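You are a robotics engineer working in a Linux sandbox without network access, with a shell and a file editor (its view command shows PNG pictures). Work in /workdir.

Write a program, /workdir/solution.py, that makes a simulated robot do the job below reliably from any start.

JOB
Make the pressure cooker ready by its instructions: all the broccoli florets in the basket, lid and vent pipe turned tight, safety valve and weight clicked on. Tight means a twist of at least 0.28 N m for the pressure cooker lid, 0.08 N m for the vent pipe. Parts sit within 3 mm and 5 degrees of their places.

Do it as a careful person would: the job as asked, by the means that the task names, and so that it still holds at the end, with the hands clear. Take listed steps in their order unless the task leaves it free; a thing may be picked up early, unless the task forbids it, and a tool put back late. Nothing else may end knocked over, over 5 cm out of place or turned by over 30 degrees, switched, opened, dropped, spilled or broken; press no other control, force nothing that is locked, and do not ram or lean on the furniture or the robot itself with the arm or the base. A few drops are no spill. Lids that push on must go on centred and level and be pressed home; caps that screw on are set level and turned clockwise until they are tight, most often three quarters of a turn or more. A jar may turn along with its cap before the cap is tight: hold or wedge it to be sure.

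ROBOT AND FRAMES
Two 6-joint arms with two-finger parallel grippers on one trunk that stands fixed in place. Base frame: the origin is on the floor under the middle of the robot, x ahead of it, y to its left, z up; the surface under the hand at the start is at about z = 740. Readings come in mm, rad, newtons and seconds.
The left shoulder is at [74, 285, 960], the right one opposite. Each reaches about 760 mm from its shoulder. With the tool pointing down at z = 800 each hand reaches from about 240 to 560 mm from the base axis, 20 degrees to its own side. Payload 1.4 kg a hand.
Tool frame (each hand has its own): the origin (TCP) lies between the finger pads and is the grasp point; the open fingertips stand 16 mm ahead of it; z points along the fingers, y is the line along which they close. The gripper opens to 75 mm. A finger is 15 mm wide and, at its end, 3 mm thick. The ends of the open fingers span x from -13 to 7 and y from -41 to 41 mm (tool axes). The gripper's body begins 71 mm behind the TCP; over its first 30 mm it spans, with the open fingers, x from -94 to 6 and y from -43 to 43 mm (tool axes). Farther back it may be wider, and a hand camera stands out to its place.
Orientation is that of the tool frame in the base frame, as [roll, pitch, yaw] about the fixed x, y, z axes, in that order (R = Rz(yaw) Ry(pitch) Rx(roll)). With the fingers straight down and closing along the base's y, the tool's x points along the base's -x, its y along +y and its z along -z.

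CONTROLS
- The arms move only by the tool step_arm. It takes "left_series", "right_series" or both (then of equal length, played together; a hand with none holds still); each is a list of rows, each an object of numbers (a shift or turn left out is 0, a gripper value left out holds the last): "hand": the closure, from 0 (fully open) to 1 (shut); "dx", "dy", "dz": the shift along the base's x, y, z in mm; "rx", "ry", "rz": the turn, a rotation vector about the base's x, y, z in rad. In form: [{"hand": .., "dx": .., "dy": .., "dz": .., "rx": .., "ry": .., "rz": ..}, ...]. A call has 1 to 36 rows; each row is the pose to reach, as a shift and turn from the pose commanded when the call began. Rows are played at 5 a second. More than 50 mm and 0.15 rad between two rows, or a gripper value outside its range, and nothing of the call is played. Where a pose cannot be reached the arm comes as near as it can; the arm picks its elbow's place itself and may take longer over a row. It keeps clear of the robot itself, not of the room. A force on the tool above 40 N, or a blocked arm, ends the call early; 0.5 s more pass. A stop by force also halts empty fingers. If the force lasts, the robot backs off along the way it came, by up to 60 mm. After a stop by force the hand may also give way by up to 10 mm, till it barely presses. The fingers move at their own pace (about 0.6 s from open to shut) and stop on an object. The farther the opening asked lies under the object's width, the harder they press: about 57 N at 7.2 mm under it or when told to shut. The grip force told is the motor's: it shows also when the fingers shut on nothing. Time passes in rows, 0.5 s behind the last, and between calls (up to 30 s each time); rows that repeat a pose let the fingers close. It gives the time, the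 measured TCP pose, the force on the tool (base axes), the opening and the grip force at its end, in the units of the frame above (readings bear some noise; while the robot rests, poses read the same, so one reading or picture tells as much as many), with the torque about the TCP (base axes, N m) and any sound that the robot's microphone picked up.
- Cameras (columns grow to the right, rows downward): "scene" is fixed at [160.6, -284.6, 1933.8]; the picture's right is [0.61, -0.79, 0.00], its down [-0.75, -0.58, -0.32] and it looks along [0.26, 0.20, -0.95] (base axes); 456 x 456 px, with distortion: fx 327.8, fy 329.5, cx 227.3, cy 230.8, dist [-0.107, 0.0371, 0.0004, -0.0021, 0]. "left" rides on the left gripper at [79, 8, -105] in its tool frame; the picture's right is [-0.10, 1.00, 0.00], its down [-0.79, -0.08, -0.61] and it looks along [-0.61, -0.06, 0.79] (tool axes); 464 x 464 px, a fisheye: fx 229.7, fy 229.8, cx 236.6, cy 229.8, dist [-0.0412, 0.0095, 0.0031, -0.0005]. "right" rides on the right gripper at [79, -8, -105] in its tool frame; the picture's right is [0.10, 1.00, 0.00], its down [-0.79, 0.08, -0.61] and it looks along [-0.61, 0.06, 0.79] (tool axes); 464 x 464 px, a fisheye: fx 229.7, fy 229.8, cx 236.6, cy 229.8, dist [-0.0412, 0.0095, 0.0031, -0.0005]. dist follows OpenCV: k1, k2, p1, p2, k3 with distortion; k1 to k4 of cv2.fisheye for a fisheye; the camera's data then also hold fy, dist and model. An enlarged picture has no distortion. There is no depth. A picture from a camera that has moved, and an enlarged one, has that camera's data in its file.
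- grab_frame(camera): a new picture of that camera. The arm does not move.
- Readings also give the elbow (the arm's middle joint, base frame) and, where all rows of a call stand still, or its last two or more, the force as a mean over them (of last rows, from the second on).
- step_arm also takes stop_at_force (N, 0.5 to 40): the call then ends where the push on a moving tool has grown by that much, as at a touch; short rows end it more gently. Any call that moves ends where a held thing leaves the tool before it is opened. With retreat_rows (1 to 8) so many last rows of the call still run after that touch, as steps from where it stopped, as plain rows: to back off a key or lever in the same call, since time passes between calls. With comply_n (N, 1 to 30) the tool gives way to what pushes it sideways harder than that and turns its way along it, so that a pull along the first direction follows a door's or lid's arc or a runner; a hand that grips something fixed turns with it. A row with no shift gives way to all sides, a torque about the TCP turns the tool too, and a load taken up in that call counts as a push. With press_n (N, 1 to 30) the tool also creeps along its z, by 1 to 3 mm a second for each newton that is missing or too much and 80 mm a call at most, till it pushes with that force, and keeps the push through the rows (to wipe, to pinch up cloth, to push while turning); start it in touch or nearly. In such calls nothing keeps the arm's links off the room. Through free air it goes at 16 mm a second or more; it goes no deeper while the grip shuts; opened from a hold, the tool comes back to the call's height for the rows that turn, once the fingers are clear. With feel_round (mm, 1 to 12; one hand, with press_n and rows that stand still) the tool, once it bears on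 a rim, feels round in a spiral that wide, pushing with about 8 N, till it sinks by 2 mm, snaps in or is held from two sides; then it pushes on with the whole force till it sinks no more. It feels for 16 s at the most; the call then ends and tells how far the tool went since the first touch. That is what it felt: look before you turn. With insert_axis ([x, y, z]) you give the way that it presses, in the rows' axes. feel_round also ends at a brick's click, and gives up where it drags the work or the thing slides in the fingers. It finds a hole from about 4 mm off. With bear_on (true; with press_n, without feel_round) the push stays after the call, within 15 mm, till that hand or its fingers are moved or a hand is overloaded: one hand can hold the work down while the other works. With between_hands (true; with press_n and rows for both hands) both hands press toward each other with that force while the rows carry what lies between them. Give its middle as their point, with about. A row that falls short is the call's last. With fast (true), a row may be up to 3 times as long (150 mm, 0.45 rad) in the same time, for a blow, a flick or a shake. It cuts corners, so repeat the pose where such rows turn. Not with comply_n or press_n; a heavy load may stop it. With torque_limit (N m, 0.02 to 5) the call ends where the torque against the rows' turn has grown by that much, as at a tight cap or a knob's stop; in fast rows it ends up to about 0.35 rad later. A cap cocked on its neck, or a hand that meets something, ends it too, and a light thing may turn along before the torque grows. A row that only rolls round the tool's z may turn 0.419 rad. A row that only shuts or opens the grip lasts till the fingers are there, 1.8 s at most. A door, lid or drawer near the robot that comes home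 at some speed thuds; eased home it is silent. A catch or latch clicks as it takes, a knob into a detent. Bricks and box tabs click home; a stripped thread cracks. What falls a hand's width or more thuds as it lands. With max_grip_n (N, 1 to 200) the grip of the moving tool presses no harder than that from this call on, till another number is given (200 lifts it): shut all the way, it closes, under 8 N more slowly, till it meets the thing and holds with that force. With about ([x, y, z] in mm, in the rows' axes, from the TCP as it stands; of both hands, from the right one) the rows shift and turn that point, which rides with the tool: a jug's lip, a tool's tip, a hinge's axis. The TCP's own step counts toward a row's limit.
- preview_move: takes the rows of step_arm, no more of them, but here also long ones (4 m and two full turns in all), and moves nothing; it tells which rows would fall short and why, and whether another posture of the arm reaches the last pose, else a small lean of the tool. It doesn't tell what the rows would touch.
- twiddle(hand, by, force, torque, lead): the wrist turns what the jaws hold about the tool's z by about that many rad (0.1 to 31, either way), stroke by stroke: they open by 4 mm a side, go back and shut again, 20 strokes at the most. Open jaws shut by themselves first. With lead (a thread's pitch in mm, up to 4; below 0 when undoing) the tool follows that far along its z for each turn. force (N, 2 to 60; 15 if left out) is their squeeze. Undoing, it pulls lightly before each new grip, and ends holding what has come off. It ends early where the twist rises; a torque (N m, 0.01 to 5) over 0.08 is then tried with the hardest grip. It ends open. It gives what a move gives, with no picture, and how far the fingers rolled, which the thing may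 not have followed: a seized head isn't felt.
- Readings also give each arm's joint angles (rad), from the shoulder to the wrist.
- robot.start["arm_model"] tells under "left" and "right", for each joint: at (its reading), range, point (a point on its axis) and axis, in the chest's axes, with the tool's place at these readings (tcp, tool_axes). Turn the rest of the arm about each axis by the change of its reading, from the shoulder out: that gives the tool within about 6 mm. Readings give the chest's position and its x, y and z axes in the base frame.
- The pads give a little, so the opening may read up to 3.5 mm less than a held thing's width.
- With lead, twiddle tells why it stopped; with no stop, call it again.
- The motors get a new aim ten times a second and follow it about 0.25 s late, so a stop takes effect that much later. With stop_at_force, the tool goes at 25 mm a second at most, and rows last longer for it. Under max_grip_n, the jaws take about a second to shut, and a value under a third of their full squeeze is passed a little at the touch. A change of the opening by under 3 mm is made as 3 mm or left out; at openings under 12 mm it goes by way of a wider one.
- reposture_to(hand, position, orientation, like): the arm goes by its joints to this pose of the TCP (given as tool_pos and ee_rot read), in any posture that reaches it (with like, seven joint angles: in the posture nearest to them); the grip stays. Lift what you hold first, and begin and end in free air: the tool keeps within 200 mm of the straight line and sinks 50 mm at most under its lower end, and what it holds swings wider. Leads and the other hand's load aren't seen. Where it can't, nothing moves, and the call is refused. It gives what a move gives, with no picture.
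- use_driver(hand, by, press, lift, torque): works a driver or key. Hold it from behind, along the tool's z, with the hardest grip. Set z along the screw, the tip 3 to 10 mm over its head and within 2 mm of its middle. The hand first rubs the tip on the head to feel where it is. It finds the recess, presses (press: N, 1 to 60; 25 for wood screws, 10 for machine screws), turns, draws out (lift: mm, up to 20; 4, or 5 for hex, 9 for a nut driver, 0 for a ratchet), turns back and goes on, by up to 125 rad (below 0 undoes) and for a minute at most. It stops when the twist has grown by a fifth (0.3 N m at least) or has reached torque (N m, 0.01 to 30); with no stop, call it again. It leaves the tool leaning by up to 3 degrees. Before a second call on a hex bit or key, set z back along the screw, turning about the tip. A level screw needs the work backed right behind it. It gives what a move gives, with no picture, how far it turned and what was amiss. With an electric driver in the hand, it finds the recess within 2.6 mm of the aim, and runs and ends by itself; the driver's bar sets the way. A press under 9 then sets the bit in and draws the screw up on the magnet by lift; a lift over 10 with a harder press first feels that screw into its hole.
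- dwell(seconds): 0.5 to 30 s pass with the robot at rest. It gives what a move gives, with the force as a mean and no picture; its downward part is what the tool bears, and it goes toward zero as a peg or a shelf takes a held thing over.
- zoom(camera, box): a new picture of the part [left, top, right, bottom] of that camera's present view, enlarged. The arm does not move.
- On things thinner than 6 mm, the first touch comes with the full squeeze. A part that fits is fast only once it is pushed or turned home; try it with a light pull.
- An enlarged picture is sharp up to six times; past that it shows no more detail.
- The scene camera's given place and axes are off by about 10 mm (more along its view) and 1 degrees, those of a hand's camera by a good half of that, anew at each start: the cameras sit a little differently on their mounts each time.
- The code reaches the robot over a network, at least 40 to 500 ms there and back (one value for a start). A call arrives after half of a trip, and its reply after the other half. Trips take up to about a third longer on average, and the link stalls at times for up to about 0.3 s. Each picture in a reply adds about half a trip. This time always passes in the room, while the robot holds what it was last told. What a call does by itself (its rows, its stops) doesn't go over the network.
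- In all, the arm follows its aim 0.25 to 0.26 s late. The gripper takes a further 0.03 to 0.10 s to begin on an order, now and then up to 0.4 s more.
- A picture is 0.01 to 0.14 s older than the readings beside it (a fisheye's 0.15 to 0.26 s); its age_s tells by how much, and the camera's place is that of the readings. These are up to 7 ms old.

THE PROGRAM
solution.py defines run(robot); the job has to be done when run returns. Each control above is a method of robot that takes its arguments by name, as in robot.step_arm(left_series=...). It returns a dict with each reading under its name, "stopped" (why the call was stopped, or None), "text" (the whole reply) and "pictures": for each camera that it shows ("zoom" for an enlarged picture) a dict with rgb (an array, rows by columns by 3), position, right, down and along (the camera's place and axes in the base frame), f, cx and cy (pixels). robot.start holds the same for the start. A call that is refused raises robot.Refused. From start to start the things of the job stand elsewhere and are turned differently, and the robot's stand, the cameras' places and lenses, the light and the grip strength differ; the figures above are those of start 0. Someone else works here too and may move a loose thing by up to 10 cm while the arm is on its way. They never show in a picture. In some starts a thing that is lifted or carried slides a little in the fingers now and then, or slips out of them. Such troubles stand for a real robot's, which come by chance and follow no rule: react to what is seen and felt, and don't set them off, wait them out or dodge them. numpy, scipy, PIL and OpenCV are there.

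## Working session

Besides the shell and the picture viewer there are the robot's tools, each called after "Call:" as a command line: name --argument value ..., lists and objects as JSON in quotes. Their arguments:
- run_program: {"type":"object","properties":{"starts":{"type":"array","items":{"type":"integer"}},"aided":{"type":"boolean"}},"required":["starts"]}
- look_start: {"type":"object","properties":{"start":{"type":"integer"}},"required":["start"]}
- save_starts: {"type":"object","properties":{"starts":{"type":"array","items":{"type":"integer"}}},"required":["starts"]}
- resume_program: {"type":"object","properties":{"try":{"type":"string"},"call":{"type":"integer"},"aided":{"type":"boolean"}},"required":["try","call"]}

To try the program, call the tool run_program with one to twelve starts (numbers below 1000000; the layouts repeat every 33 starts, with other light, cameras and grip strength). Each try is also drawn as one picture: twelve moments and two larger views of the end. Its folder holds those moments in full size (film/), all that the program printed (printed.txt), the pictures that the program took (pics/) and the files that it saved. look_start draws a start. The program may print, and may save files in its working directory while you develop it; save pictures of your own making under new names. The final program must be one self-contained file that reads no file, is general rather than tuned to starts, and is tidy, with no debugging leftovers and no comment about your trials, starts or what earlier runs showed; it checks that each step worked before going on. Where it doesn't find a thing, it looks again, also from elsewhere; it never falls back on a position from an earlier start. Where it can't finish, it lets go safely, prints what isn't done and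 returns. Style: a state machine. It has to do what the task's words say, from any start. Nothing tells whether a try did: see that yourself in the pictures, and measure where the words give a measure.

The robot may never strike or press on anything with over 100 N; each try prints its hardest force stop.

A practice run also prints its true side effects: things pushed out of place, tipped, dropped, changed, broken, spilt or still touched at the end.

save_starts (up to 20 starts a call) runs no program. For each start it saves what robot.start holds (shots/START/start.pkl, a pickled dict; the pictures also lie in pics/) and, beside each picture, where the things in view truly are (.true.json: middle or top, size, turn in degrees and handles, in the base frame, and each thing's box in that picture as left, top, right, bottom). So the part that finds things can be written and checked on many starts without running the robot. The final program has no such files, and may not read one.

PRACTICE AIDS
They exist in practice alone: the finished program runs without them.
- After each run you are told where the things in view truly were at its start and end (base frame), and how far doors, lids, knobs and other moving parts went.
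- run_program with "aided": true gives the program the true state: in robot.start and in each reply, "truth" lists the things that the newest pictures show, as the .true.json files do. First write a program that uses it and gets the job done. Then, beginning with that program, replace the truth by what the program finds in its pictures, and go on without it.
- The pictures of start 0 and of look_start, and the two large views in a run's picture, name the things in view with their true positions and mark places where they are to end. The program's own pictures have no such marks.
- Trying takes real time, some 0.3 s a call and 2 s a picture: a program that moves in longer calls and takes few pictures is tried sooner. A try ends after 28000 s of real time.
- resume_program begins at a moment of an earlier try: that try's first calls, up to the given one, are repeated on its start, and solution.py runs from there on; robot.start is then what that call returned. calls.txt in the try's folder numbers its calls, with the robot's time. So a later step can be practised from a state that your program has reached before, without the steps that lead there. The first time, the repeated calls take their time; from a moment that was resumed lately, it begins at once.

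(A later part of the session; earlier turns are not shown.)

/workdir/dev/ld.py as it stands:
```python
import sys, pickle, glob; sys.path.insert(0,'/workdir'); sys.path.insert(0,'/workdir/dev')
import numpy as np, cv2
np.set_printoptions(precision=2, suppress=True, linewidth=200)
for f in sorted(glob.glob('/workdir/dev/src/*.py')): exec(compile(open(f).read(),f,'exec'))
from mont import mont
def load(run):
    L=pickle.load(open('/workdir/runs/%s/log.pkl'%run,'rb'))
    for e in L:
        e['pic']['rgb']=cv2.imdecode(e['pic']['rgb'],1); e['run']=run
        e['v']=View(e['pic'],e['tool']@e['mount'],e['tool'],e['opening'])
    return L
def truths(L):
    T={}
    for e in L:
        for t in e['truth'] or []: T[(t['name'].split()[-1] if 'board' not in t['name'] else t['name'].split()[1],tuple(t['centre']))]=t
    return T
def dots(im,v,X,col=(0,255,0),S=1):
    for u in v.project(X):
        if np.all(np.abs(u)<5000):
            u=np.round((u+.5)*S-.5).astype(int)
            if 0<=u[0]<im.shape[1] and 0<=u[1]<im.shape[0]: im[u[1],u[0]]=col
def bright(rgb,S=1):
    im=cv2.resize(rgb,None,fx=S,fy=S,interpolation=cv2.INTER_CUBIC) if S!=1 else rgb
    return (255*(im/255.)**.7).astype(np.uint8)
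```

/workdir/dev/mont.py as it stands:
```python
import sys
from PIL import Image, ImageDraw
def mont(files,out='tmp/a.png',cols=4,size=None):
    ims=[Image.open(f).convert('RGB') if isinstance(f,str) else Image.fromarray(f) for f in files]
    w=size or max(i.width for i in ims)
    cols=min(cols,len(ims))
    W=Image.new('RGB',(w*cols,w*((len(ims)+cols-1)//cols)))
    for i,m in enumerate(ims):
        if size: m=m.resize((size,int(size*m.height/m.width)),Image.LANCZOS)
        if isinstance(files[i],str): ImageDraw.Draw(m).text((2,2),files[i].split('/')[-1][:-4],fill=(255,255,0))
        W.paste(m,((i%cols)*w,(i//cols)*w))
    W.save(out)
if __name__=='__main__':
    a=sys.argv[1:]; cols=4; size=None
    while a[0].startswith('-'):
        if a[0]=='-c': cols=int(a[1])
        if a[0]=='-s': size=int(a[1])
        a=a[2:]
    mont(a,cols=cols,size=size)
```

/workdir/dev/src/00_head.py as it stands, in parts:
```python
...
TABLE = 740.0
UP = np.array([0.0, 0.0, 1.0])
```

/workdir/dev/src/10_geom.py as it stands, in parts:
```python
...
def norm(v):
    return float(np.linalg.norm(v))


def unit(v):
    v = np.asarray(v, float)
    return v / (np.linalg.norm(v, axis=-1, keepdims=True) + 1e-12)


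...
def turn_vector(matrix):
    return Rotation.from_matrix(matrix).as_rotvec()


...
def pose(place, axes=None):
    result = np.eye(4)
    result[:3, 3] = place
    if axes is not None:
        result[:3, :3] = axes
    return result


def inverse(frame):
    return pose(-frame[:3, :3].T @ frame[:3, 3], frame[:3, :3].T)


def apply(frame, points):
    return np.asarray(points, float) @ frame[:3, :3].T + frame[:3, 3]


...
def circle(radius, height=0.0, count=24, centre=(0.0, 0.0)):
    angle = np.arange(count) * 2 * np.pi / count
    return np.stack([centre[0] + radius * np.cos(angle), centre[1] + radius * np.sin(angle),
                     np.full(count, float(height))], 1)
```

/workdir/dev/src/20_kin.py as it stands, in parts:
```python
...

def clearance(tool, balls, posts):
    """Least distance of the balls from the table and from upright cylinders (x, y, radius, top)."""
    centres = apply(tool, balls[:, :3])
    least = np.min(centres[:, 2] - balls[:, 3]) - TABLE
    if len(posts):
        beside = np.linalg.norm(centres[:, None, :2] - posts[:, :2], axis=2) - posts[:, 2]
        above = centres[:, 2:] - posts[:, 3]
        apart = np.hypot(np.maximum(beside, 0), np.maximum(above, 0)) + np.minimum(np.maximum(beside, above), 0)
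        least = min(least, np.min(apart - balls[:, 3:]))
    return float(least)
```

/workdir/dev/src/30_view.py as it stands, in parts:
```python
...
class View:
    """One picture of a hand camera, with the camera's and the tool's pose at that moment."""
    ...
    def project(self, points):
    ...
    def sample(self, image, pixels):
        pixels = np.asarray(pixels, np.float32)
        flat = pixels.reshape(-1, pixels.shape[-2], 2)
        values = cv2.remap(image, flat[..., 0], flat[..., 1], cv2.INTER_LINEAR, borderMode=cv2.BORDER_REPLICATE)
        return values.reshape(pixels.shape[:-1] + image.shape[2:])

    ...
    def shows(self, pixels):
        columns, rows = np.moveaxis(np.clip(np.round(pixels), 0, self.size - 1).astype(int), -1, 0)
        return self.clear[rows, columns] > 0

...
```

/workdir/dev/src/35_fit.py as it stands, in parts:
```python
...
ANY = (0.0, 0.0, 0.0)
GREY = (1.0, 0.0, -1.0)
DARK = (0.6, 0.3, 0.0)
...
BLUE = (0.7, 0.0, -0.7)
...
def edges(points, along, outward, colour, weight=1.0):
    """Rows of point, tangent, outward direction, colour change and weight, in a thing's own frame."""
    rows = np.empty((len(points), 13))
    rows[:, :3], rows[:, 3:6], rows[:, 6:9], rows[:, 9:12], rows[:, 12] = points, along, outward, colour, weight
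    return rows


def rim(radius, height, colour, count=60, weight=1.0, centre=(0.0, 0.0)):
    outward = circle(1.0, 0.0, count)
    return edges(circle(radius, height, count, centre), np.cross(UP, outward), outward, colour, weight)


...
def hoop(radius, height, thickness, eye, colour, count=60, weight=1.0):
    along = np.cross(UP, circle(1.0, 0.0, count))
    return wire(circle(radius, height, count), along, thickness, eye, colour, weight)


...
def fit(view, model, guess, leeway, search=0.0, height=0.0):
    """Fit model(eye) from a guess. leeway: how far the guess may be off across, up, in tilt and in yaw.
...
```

View /workdir/tmp/a.png

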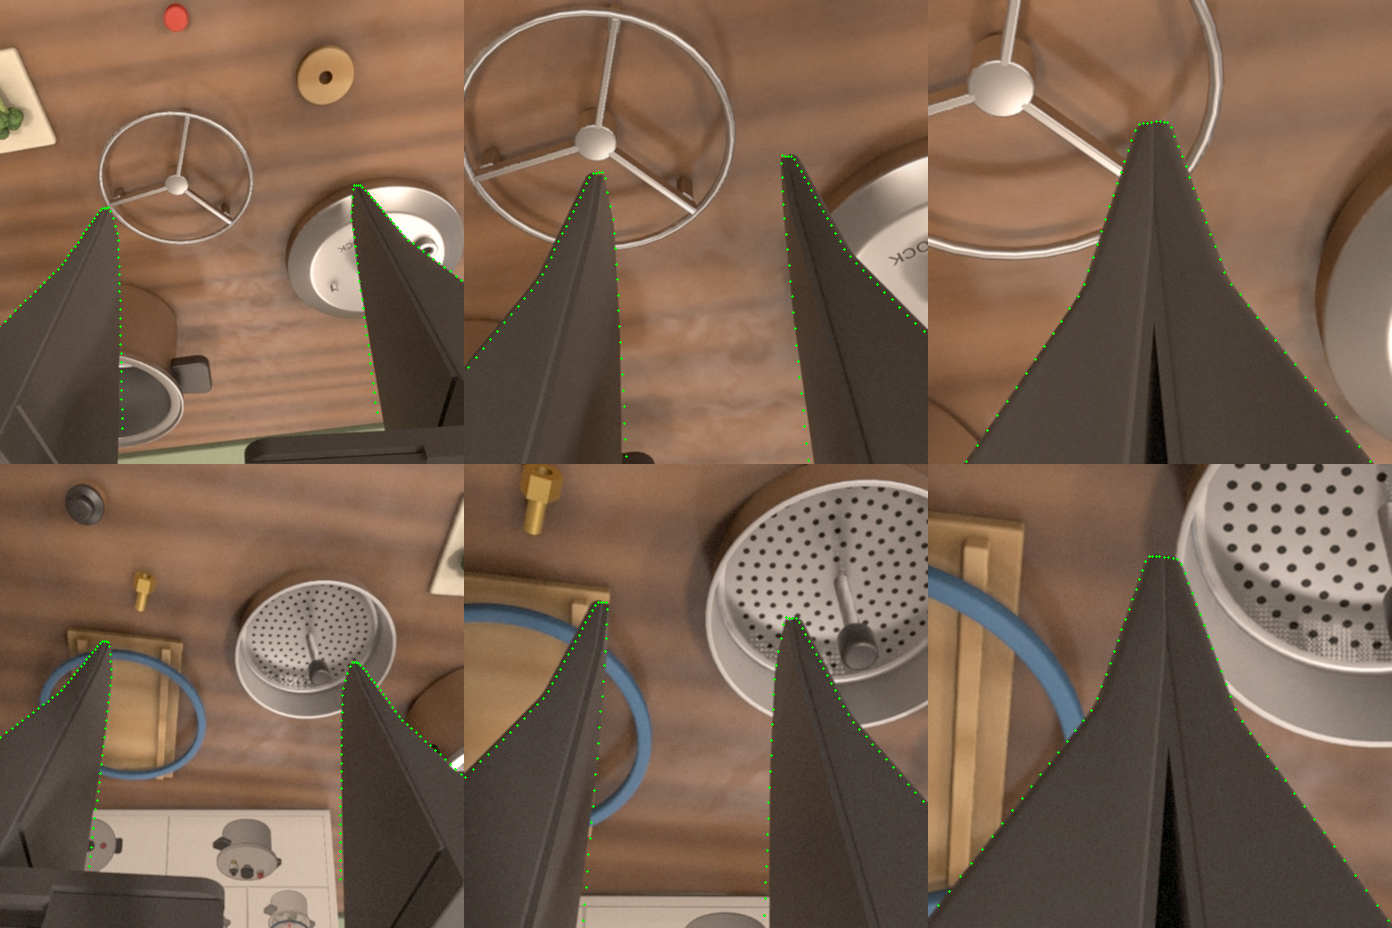

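```bash
cd /workdir
python3 - <<'EOF'
s=open('dev/src/20_kin.py').read()
s=s.replace('''def clearance(''','''def hand_blocks(opening):
    """Convex blocks in the tool frame that cover what the hand camera sees of its own hand."""
    tip = [(7, 0, 17), (8, 2, 15), (8.5, 6.5, -13.5), (8.5, 0, -13.5), (-5, 0, 17), (-19, 0, 0), (-31, 0, -13.5)]
    root = [(8.5, 6.5, -13.5), (8.5, 0, -13.5), (-31, 0, -13.5), (9.5, 22.5, -52), (10, 26, -68), (10, 0, -68),
            (-44, 0, -29.5), (-90, 0, -68), (-90, 20, -68)]
    blocks = [(np.array(block) + [0, opening / 2, 0]) * [1, side, 1] for block in (tip, root) for side in (-1, 1)]
    for xs, ys, zs in (((-94, 10), (-50, 50), (-105, -60)), ((-76, -10), (-34, 34), (-190, -100))):
        blocks.append(np.array([(x, y, z) for x in xs for y in ys for z in zs], float))
    return blocks


def clearance(''')
open('dev/src/20_kin.py','w').write(s)
EOF
cat > dev/src/40_parts.py <<'EOF'


# ---------------------------------------------------------------- the parts' shapes (origin under the middle, z up)

def finger_edges(opening):
    corners = np.array([(6.6, 0.0, 16.9), (8.1, 1.7, 14.0), (8.7, 6.4, -13.4), (9.5, 21.8, -51.7),
                        (-4.6, 0.0, 16.7), (-19.2, 0.0, 0.0), (-34.0, 0.1, -17.6)])
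    rows = []
    for side in (-1, 1):
        points = (corners + [0, opening / 2, 0]) * [1, side, 1]
        for a, b, count, weight, outward in ((0, 1, 4, 3, UP), (1, 2, 14, 1, (0, side, 0)), (2, 3, 24, 1, (0, side, 0)),
                                             (0, 4, 4, 1, (0, -side, 0)), (4, 5, 8, 1, (0, -side, 0)),
                                             (5, 6, 10, 1, (0, -side, 0))):
            share = (np.arange(count)[:, None] + 0.5) / count
            rows.append(edges(points[a] + share * (points[b] - points[a]), unit(points[b] - points[a]), outward,
                              (0.8, 0.2, -0.3), weight))
    return np.vstack(rows)
EOF
cat > dev/geo.py <<'EOF'
import sys; sys.path.insert(0,'dev')
from ld import *
import ld
def calibrated(run):
    L=load(run)
    for s in ('left','right'):
        e=[e for e in L if e['side']==s and e['tag']=='tips75'][0]
        F=fit(e['v'],lambda eye:finger_edges(e['opening']),e['tool'],(12,12,.008,.008),search=9)
        M=inverse(F.frame)@e['v'].camera
        for e in L:
            if e['side']==s: e['mount']=M; e['v']=View(e['pic'],e['tool']@M,e['tool'],e['opening'])
    return L
def scan(items,rr,zz,colour,st=.5,n=5,flt=None):
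    R=np.arange(*rr,st); Z=np.arange(*zz,st); S=np.zeros((len(Z),len(R))); A=circle(1,0,72)
    for v,F in items:
        im=v.sharp; gx=cv2.Sobel(im,cv2.CV_32F,1,0)/4; gy=cv2.Sobel(im,cv2.CV_32F,0,1)/4
        for i,z in enumerate(Z):
            X=apply(F,R[:,None,None]*A+z*UP); u=v.project(X); t=unit(np.roll(u,1,1)-np.roll(u,-1,1)); nrm=t[...,::-1]*[1,-1]
            nrm*=np.sign(np.sum(nrm*(u-u.mean(1,keepdims=True)),-1,keepdims=True))
            g=v.sample(gx,u)*nrm[...,:1]+v.sample(gy,u)*nrm[...,1:]
            r=np.maximum(g@np.array(colour),0) if any(colour) else np.linalg.norm(g,axis=-1)*.45
            m=v.shows(u); S[i]+=np.sum(r/(r+.15)*m,1)/(m.sum(1)+5)/len(items)
    m=(S==ndimage.maximum_filter(S,5)); i,j=np.nonzero(m); o=np.argsort(-S[i,j])[:n]
    return [(round(float(R[j[k]]),2),round(float(Z[i[k]]),2),round(float(S[i[k],j[k]]),2)) for k in o]
def show(v,F,model,S=1):
    im=bright(v.rgb,S); r=model(apply(inverse(F),v.eye)); u=v.project(apply(F,r[:,:3]))
    for p in u[v.shows(u)]: cv2.circle(im,tuple(int(round(k)) for k in (p+.5)*S-.5),0 if S==1 else 1,(0,255,0),-1)
    return im
EOF
cat > tmp/t.py <<'EOF'
import sys; sys.path.insert(0,'dev')
from geo import *
M={'pot':(lambda eye:np.vstack([rim(92,113.5,GREY),rim(77,110,ANY)]),112),
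 'trivet':(lambda eye:np.vstack([hoop(70.5,23,4,eye,ANY),rim(11,25,ANY,16)]),23),
 'basket':(lambda eye:np.vstack([rim(73,40,GREY),rim(70.5,40,ANY)]),40),
 'ring':(lambda eye:hoop(82.5,19.5,9,eye,BLUE),19),
 'lid':(lambda eye:np.vstack([rim(97.2,14,GREY,90)]),14)}
Ls=[calibrated(r) for r in ('007_start0','007_start8','007_start11')]
ims=[]; IT={}
for n,(m,h) in M.items():
    items=[]
    for L in Ls:
        T=truths(L); c=[k[1] for k in T if k[0]==n][0]; G=pose([c[0],c[1],TABLE])
        for e in L:
            if e['tag']==n:
                t=time.time() if 0 else 0
                F=fit(e['v'],m,G,(15,10,.05,.001),search=25,height=h); items.append((e['v'],F.frame))
                print(n,e['run'],e['side'],F.place-G[:3,3],np.degrees(turn_vector(F.frame[:3,:3])),'%.2f %.2f'%(F.score,F.seen))
    IT[n]=items
    if n!='ring': ims+=[show(*items[i],m) for i in (0,1,-2)]
print('pot',scan(IT['pot'],(70,95),(100,118),ANY)); print(scan(IT['pot'],(66,82),(-2,14),ANY))
print('basket',scan(IT['basket'],(60,76),(30,46),ANY)); print(scan(IT['basket'],(55,76),(-3,14),ANY)); print(scan(IT['basket'],(4,11),(55,80),DARK))
print('lid',scan(IT['lid'],(55,75),(15,40),ANY)); print(scan(IT['lid'],(15,25),(40,64),ANY));print(scan(IT['lid'],(90,100),(-3,20),ANY))
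mont(ims,cols=4)
EOF
time python3 tmp/t.py
```

```text
pot 007_start0 left [ 1.81  7.57 -8.23] [-1.06  0.74 -0.  ] 0.64 1.00
pot 007_start0 left [ 4.13 -2.35 -8.38] [-1.43  1.61 -0.  ] 0.63 0.90
pot 007_start8 left [-5.63  4.77  0.26] [-2.04  0.49 -0.  ] 0.59 1.00
pot 007_start8 left [-2.8  13.92  3.42] [-0.68  0.16  0.  ] 0.57 0.44
pot 007_start11 left [ 15.7    7.15 -14.13] [-0.2   1.06 -0.  ] 0.38 0.95
pot 007_start11 left [-14.05   4.04 -27.16] [2.43 2.54 0.  ] 0.38 0.89
trivet 007_start0 left [-4.83  7.14 -6.87] [-0.79  0.76 -0.  ] 0.71 0.93
trivet 007_start0 left [ 2.53  4.16 -8.18] [-1.53  1.22 -0.  ] 0.54 0.88
trivet 007_start8 left [-7.09  9.26 -0.09] [0.69 0.33 0.  ] 0.70 0.91
trivet 007_start8 left [-8.67  4.59  0.03] [0.79 0.26 0.  ] 0.62 0.86
trivet 007_start11 left [ 14.65   5.18 -31.02] [-1.1   3.36  0.01] 0.70 0.97
trivet 007_start11 left [ -2.52  -0.15 -18.96] [2.19 0.62 0.  ] 0.24 0.90
basket 007_start0 left [ 5.18  3.59 -6.51] [-1.08  1.34 -0.  ] 0.62 1.00
basket 007_start0 right [ 5.81  1.22 -8.69] [-0.52 -0.15 -0.  ] 0.59 0.93
basket 007_start0 right [-0.    6.84 -9.07] [ 0.16  0.18 -0.  ] 0.58 0.88
basket 007_start8 left [-3.71  1.61  0.09] [-2.09  1.19  0.  ] 0.55 1.00
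basket 007_start8 right [-1.93  0.7  -8.78] [-1.4   0.29 -0.01] 0.53 0.95
basket 007_start8 right [  0.94   5.35 -11.34] [ 0.09  1.12 -0.  ] 0.51 0.87
basket 007_start11 left [  9.76  -4.28 -17.38] [ 1.17  0.74 -0.  ] 0.42 0.97
basket 007_start11 right [-7.29 14.14 -7.97] [ 0.14 -0.03  0.  ] 0.63 0.97
basket 007_start11 right [-10.66   9.33 -11.88] [ 2.27 -0.83  0.  ] 0.66 0.90
ring 007_start0 right [ 2.37  1.35 -6.35] [-1.3   0.15 -0.  ] 0.83 0.68
ring 007_start0 right [ 2.65  6.03 -5.45] [-1.28 -0.23 -0.  ] 0.82 0.76
ring 007_start8 right [-2.59  8.73 -9.79] [-0.21  1.21 -0.  ] 0.80 0.71
ring 007_start8 right [-4.2  11.5  -9.07] [ 1.01  1.22 -0.  ] 0.72 0.85
ring 007_start11 right [-1.57  9.14 -2.11] [ 1.41 -2.88  0.  ] 0.73 0.82
ring 007_start11 right [-7.86  2.42 -3.77] [ 1.86 -2.61  0.  ] 0.80 0.72
lid 007_start0 left [-4.55  4.48 -8.17] [-1.25  1.37  0.  ] 0.69 1.00
lid 007_start0 left [-3.59  5.47 -7.46] [-0.84  1.39  0.  ] 0.65 0.96
lid 007_start8 left [-5.46  3.66 -1.68] [-2.03  0.93 -0.  ] 0.64 0.86
pot [(76.5, 108.0, 0.51), (77.0, 109.5, 0.51), (92.0, 113.5, 0.44), (89.5, 113.5, 0.42), (90.0, 107.5, 0.42)]
[(76.0, 7.0, 0.3), (80.0, 3.0, 0.29), (71.5, 12.5, 0.29), (78.0, 4.0, 0.29), (78.5, -0.5, 0.27)]
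basket [(73.0, 39.5, 0.62), (70.0, 39.5, 0.54), (60.0, 30.5, 0.25), (63.5, 30.0, 0.22), (66.5, 30.0, 0.22)]
[(66.0, 4.5, 0.45), (66.0, 0.5, 0.44), (67.5, -3.0, 0.43), (63.0, 8.0, 0.42), (55.5, -2.5, 0.39)]
[(9.5, 66.0, 0.45), (8.0, 57.5, 0.44), (9.5, 69.0, 0.43), (6.5, 75.0, 0.31)]
lid [(72.5, 24.0, 0.51), (59.5, 37.0, 0.29), (56.5, 39.0, 0.29), (74.0, 31.0, 0.26), (71.0, 15.0, 0.24)]
[(21.0, 54.5, 0.65), (22.5, 40.0, 0.4), (24.5, 62.0, 0.31)]
[(97.0, 14.5, 0.46), (97.0, 4.5, 0.34), (90.0, 9.0, 0.21)]
real	0m5.002s
user	0m6.742s
sys	0m0.273s
```

View /workdir/tmp/a.png

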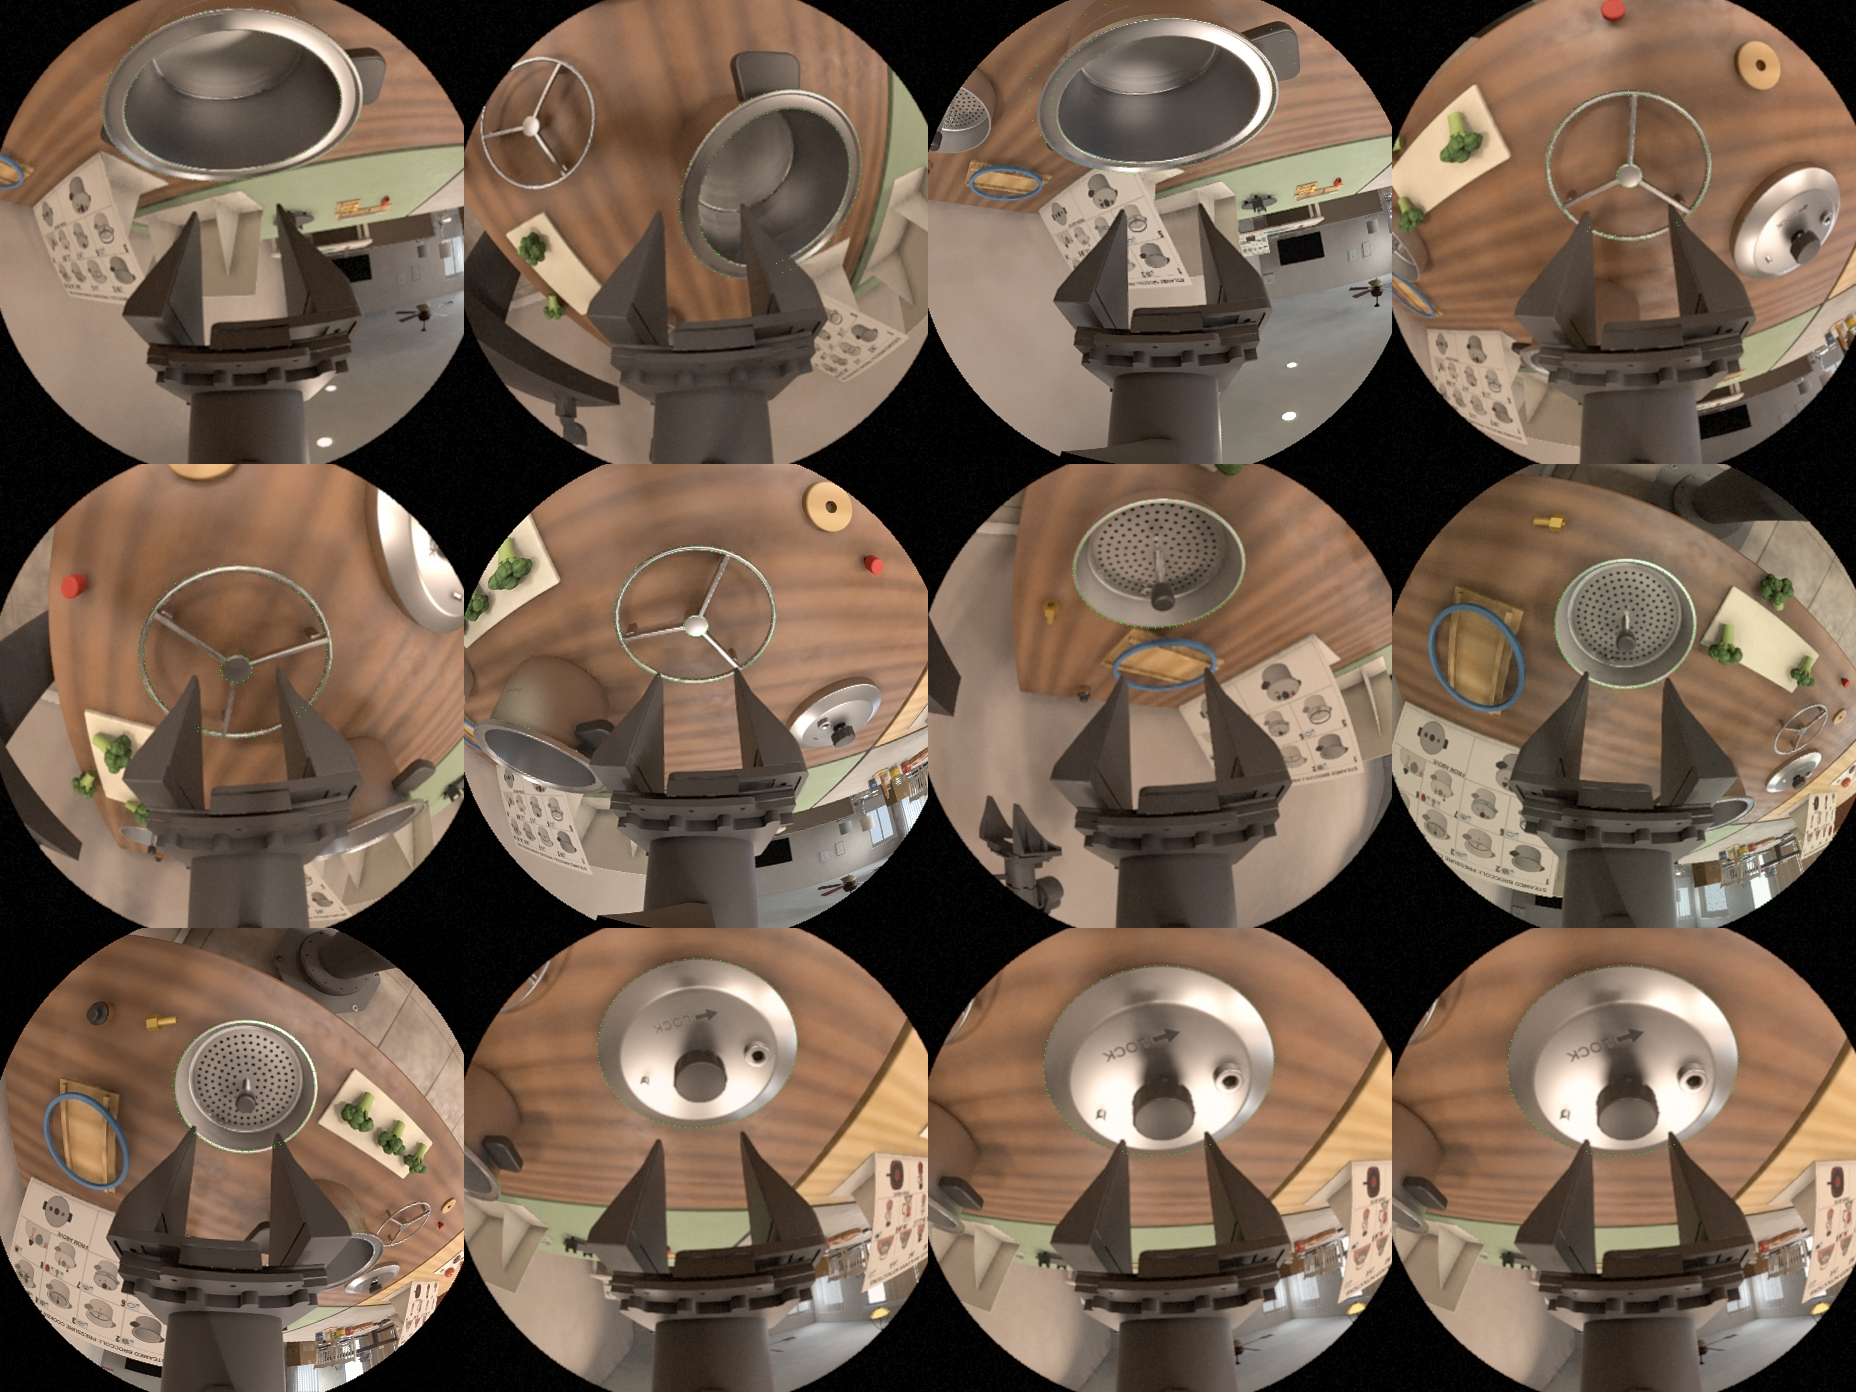

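```bash
cd /workdir && ls -la . dev dev/src runs shots | head -120
```

```text
.:
total 60
drwxr-xr-x  9 agent agent  4096 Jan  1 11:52 .
drwxr-xr-x 22 root  root   4096 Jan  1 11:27 ..
drwxr-xr-x  2 agent agent  4096 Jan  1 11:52 __pycache__
drwxr-xr-x  3 agent agent  4096 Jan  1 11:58 dev
drwxr-xr-x  2 agent agent  4096 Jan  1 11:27 pics
drwxr-xr-x 14 agent agent  4096 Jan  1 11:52 runs
drwxr-xr-x 14 agent agent  4096 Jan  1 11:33 shots
-rw-r--r--  1 agent agent 19551 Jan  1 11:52 solution.py
drwxr-xr-x  3 agent agent  4096 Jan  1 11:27 start0
drwxr-xr-x  2 agent agent  4096 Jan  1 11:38 tmp

dev:
total 68
drwxr-xr-x 3 agent agent 4096 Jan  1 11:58 .
drwxr-xr-x 9 agent agent 4096 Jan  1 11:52 ..
-rw-r--r-- 1 agent agent 2502 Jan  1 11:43 base.py
-rwxr-xr-x 1 agent agent   96 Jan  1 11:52 build.sh
-rw-r--r-- 1 agent agent 1186 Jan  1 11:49 cam.py
-rw-r--r-- 1 agent agent  929 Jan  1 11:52 dbg.py
-rw-r--r-- 1 agent agent 1400 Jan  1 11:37 e1.py
-rw-r--r-- 1 agent agent 1721 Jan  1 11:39 e2.py
-rw-r--r-- 1 agent agent  878 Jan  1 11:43 e3.py
-rw-r--r-- 1 agent agent  856 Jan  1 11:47 e4.py
-rw-r--r-- 1 agent agent 2585 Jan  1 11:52 e5.py
-rw-r--r-- 1 agent agent 2938 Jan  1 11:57 fingercal.py
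-rw-r--r-- 1 agent agent 1636 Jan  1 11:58 geo.py
-rw-r--r-- 1 agent agent 1109 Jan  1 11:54 ld.py
-rw-r--r-- 1 agent agent  821 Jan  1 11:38 mont.py
-rw-r--r-- 1 agent agent 2420 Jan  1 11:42 prof.py
drwxr-xr-x 2 agent agent 4096 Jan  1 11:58 src

dev/src:
total 52
drwxr-xr-x 2 agent agent 4096 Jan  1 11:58 .
drwxr-xr-x 3 agent agent 4096 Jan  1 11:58 ..
-rw-r--r-- 1 agent agent  525 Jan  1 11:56 00_head.py
-rw-r--r-- 1 agent agent 2614 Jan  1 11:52 10_geom.py
-rw-r--r-- 1 agent agent 4462 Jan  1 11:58 20_kin.py
-rw-r--r-- 1 agent agent 3640 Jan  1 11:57 30_view.py
-rw-r--r-- 1 agent agent 8529 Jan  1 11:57 35_fit.py
-rw-r--r-- 1 agent agent  992 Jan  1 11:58 40_parts.py
-rw-r--r-- 1 agent agent 7157 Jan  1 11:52 50_arm.py

runs:
total 56
drwxr-xr-x 14 agent agent 4096 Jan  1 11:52 .
drwxr-xr-x  9 agent agent 4096 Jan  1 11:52 ..
drwxr-xr-x  4 agent agent 4096 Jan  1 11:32 001_start0
drwxr-xr-x  4 agent agent 4096 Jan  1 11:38 003_start0
drwxr-xr-x  4 agent agent 4096 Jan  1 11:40 004_start8
drwxr-xr-x  4 agent agent 4096 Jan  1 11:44 005_start8
drwxr-xr-x  4 agent agent 4096 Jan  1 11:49 006_start0
drwxr-xr-x  4 agent agent 4096 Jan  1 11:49 006_start8
drwxr-xr-x  4 agent agent 4096 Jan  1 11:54 007_start0
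drwxr-xr-x  4 agent agent 4096 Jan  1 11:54 007_start11
drwxr-xr-x  4 agent agent 4096 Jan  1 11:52 007_start2
drwxr-xr-x  4 agent agent 4096 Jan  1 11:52 007_start3
drwxr-xr-x  4 agent agent 4096 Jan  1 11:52 007_start6
drwxr-xr-x  4 agent agent 4096 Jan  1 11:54 007_start8

shots:
total 56
drwxr-xr-x 14 agent agent 4096 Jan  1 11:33 .
drwxr-xr-x  9 agent agent 4096 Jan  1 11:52 ..
drwxr-xr-x  3 agent agent 4096 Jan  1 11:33 0
drwxr-xr-x  3 agent agent 4096 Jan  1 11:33 1
drwxr-xr-x  3 agent agent 4096 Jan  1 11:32 10
drwxr-xr-x  3 agent agent 4096 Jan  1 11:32 11
drwxr-xr-x  3 agent agent 4096 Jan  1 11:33 2
drwxr-xr-x  3 agent agent 4096 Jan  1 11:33 3
drwxr-xr-x  3 agent agent 4096 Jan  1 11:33 4
drwxr-xr-x  3 agent agent 4096 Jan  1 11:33 5
drwxr-xr-x  3 agent agent 4096 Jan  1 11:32 6
drwxr-xr-x  3 agent agent 4096 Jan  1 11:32 7
drwxr-xr-x  3 agent agent 4096 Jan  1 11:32 8
drwxr-xr-x  3 agent agent 4096 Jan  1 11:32 9
```

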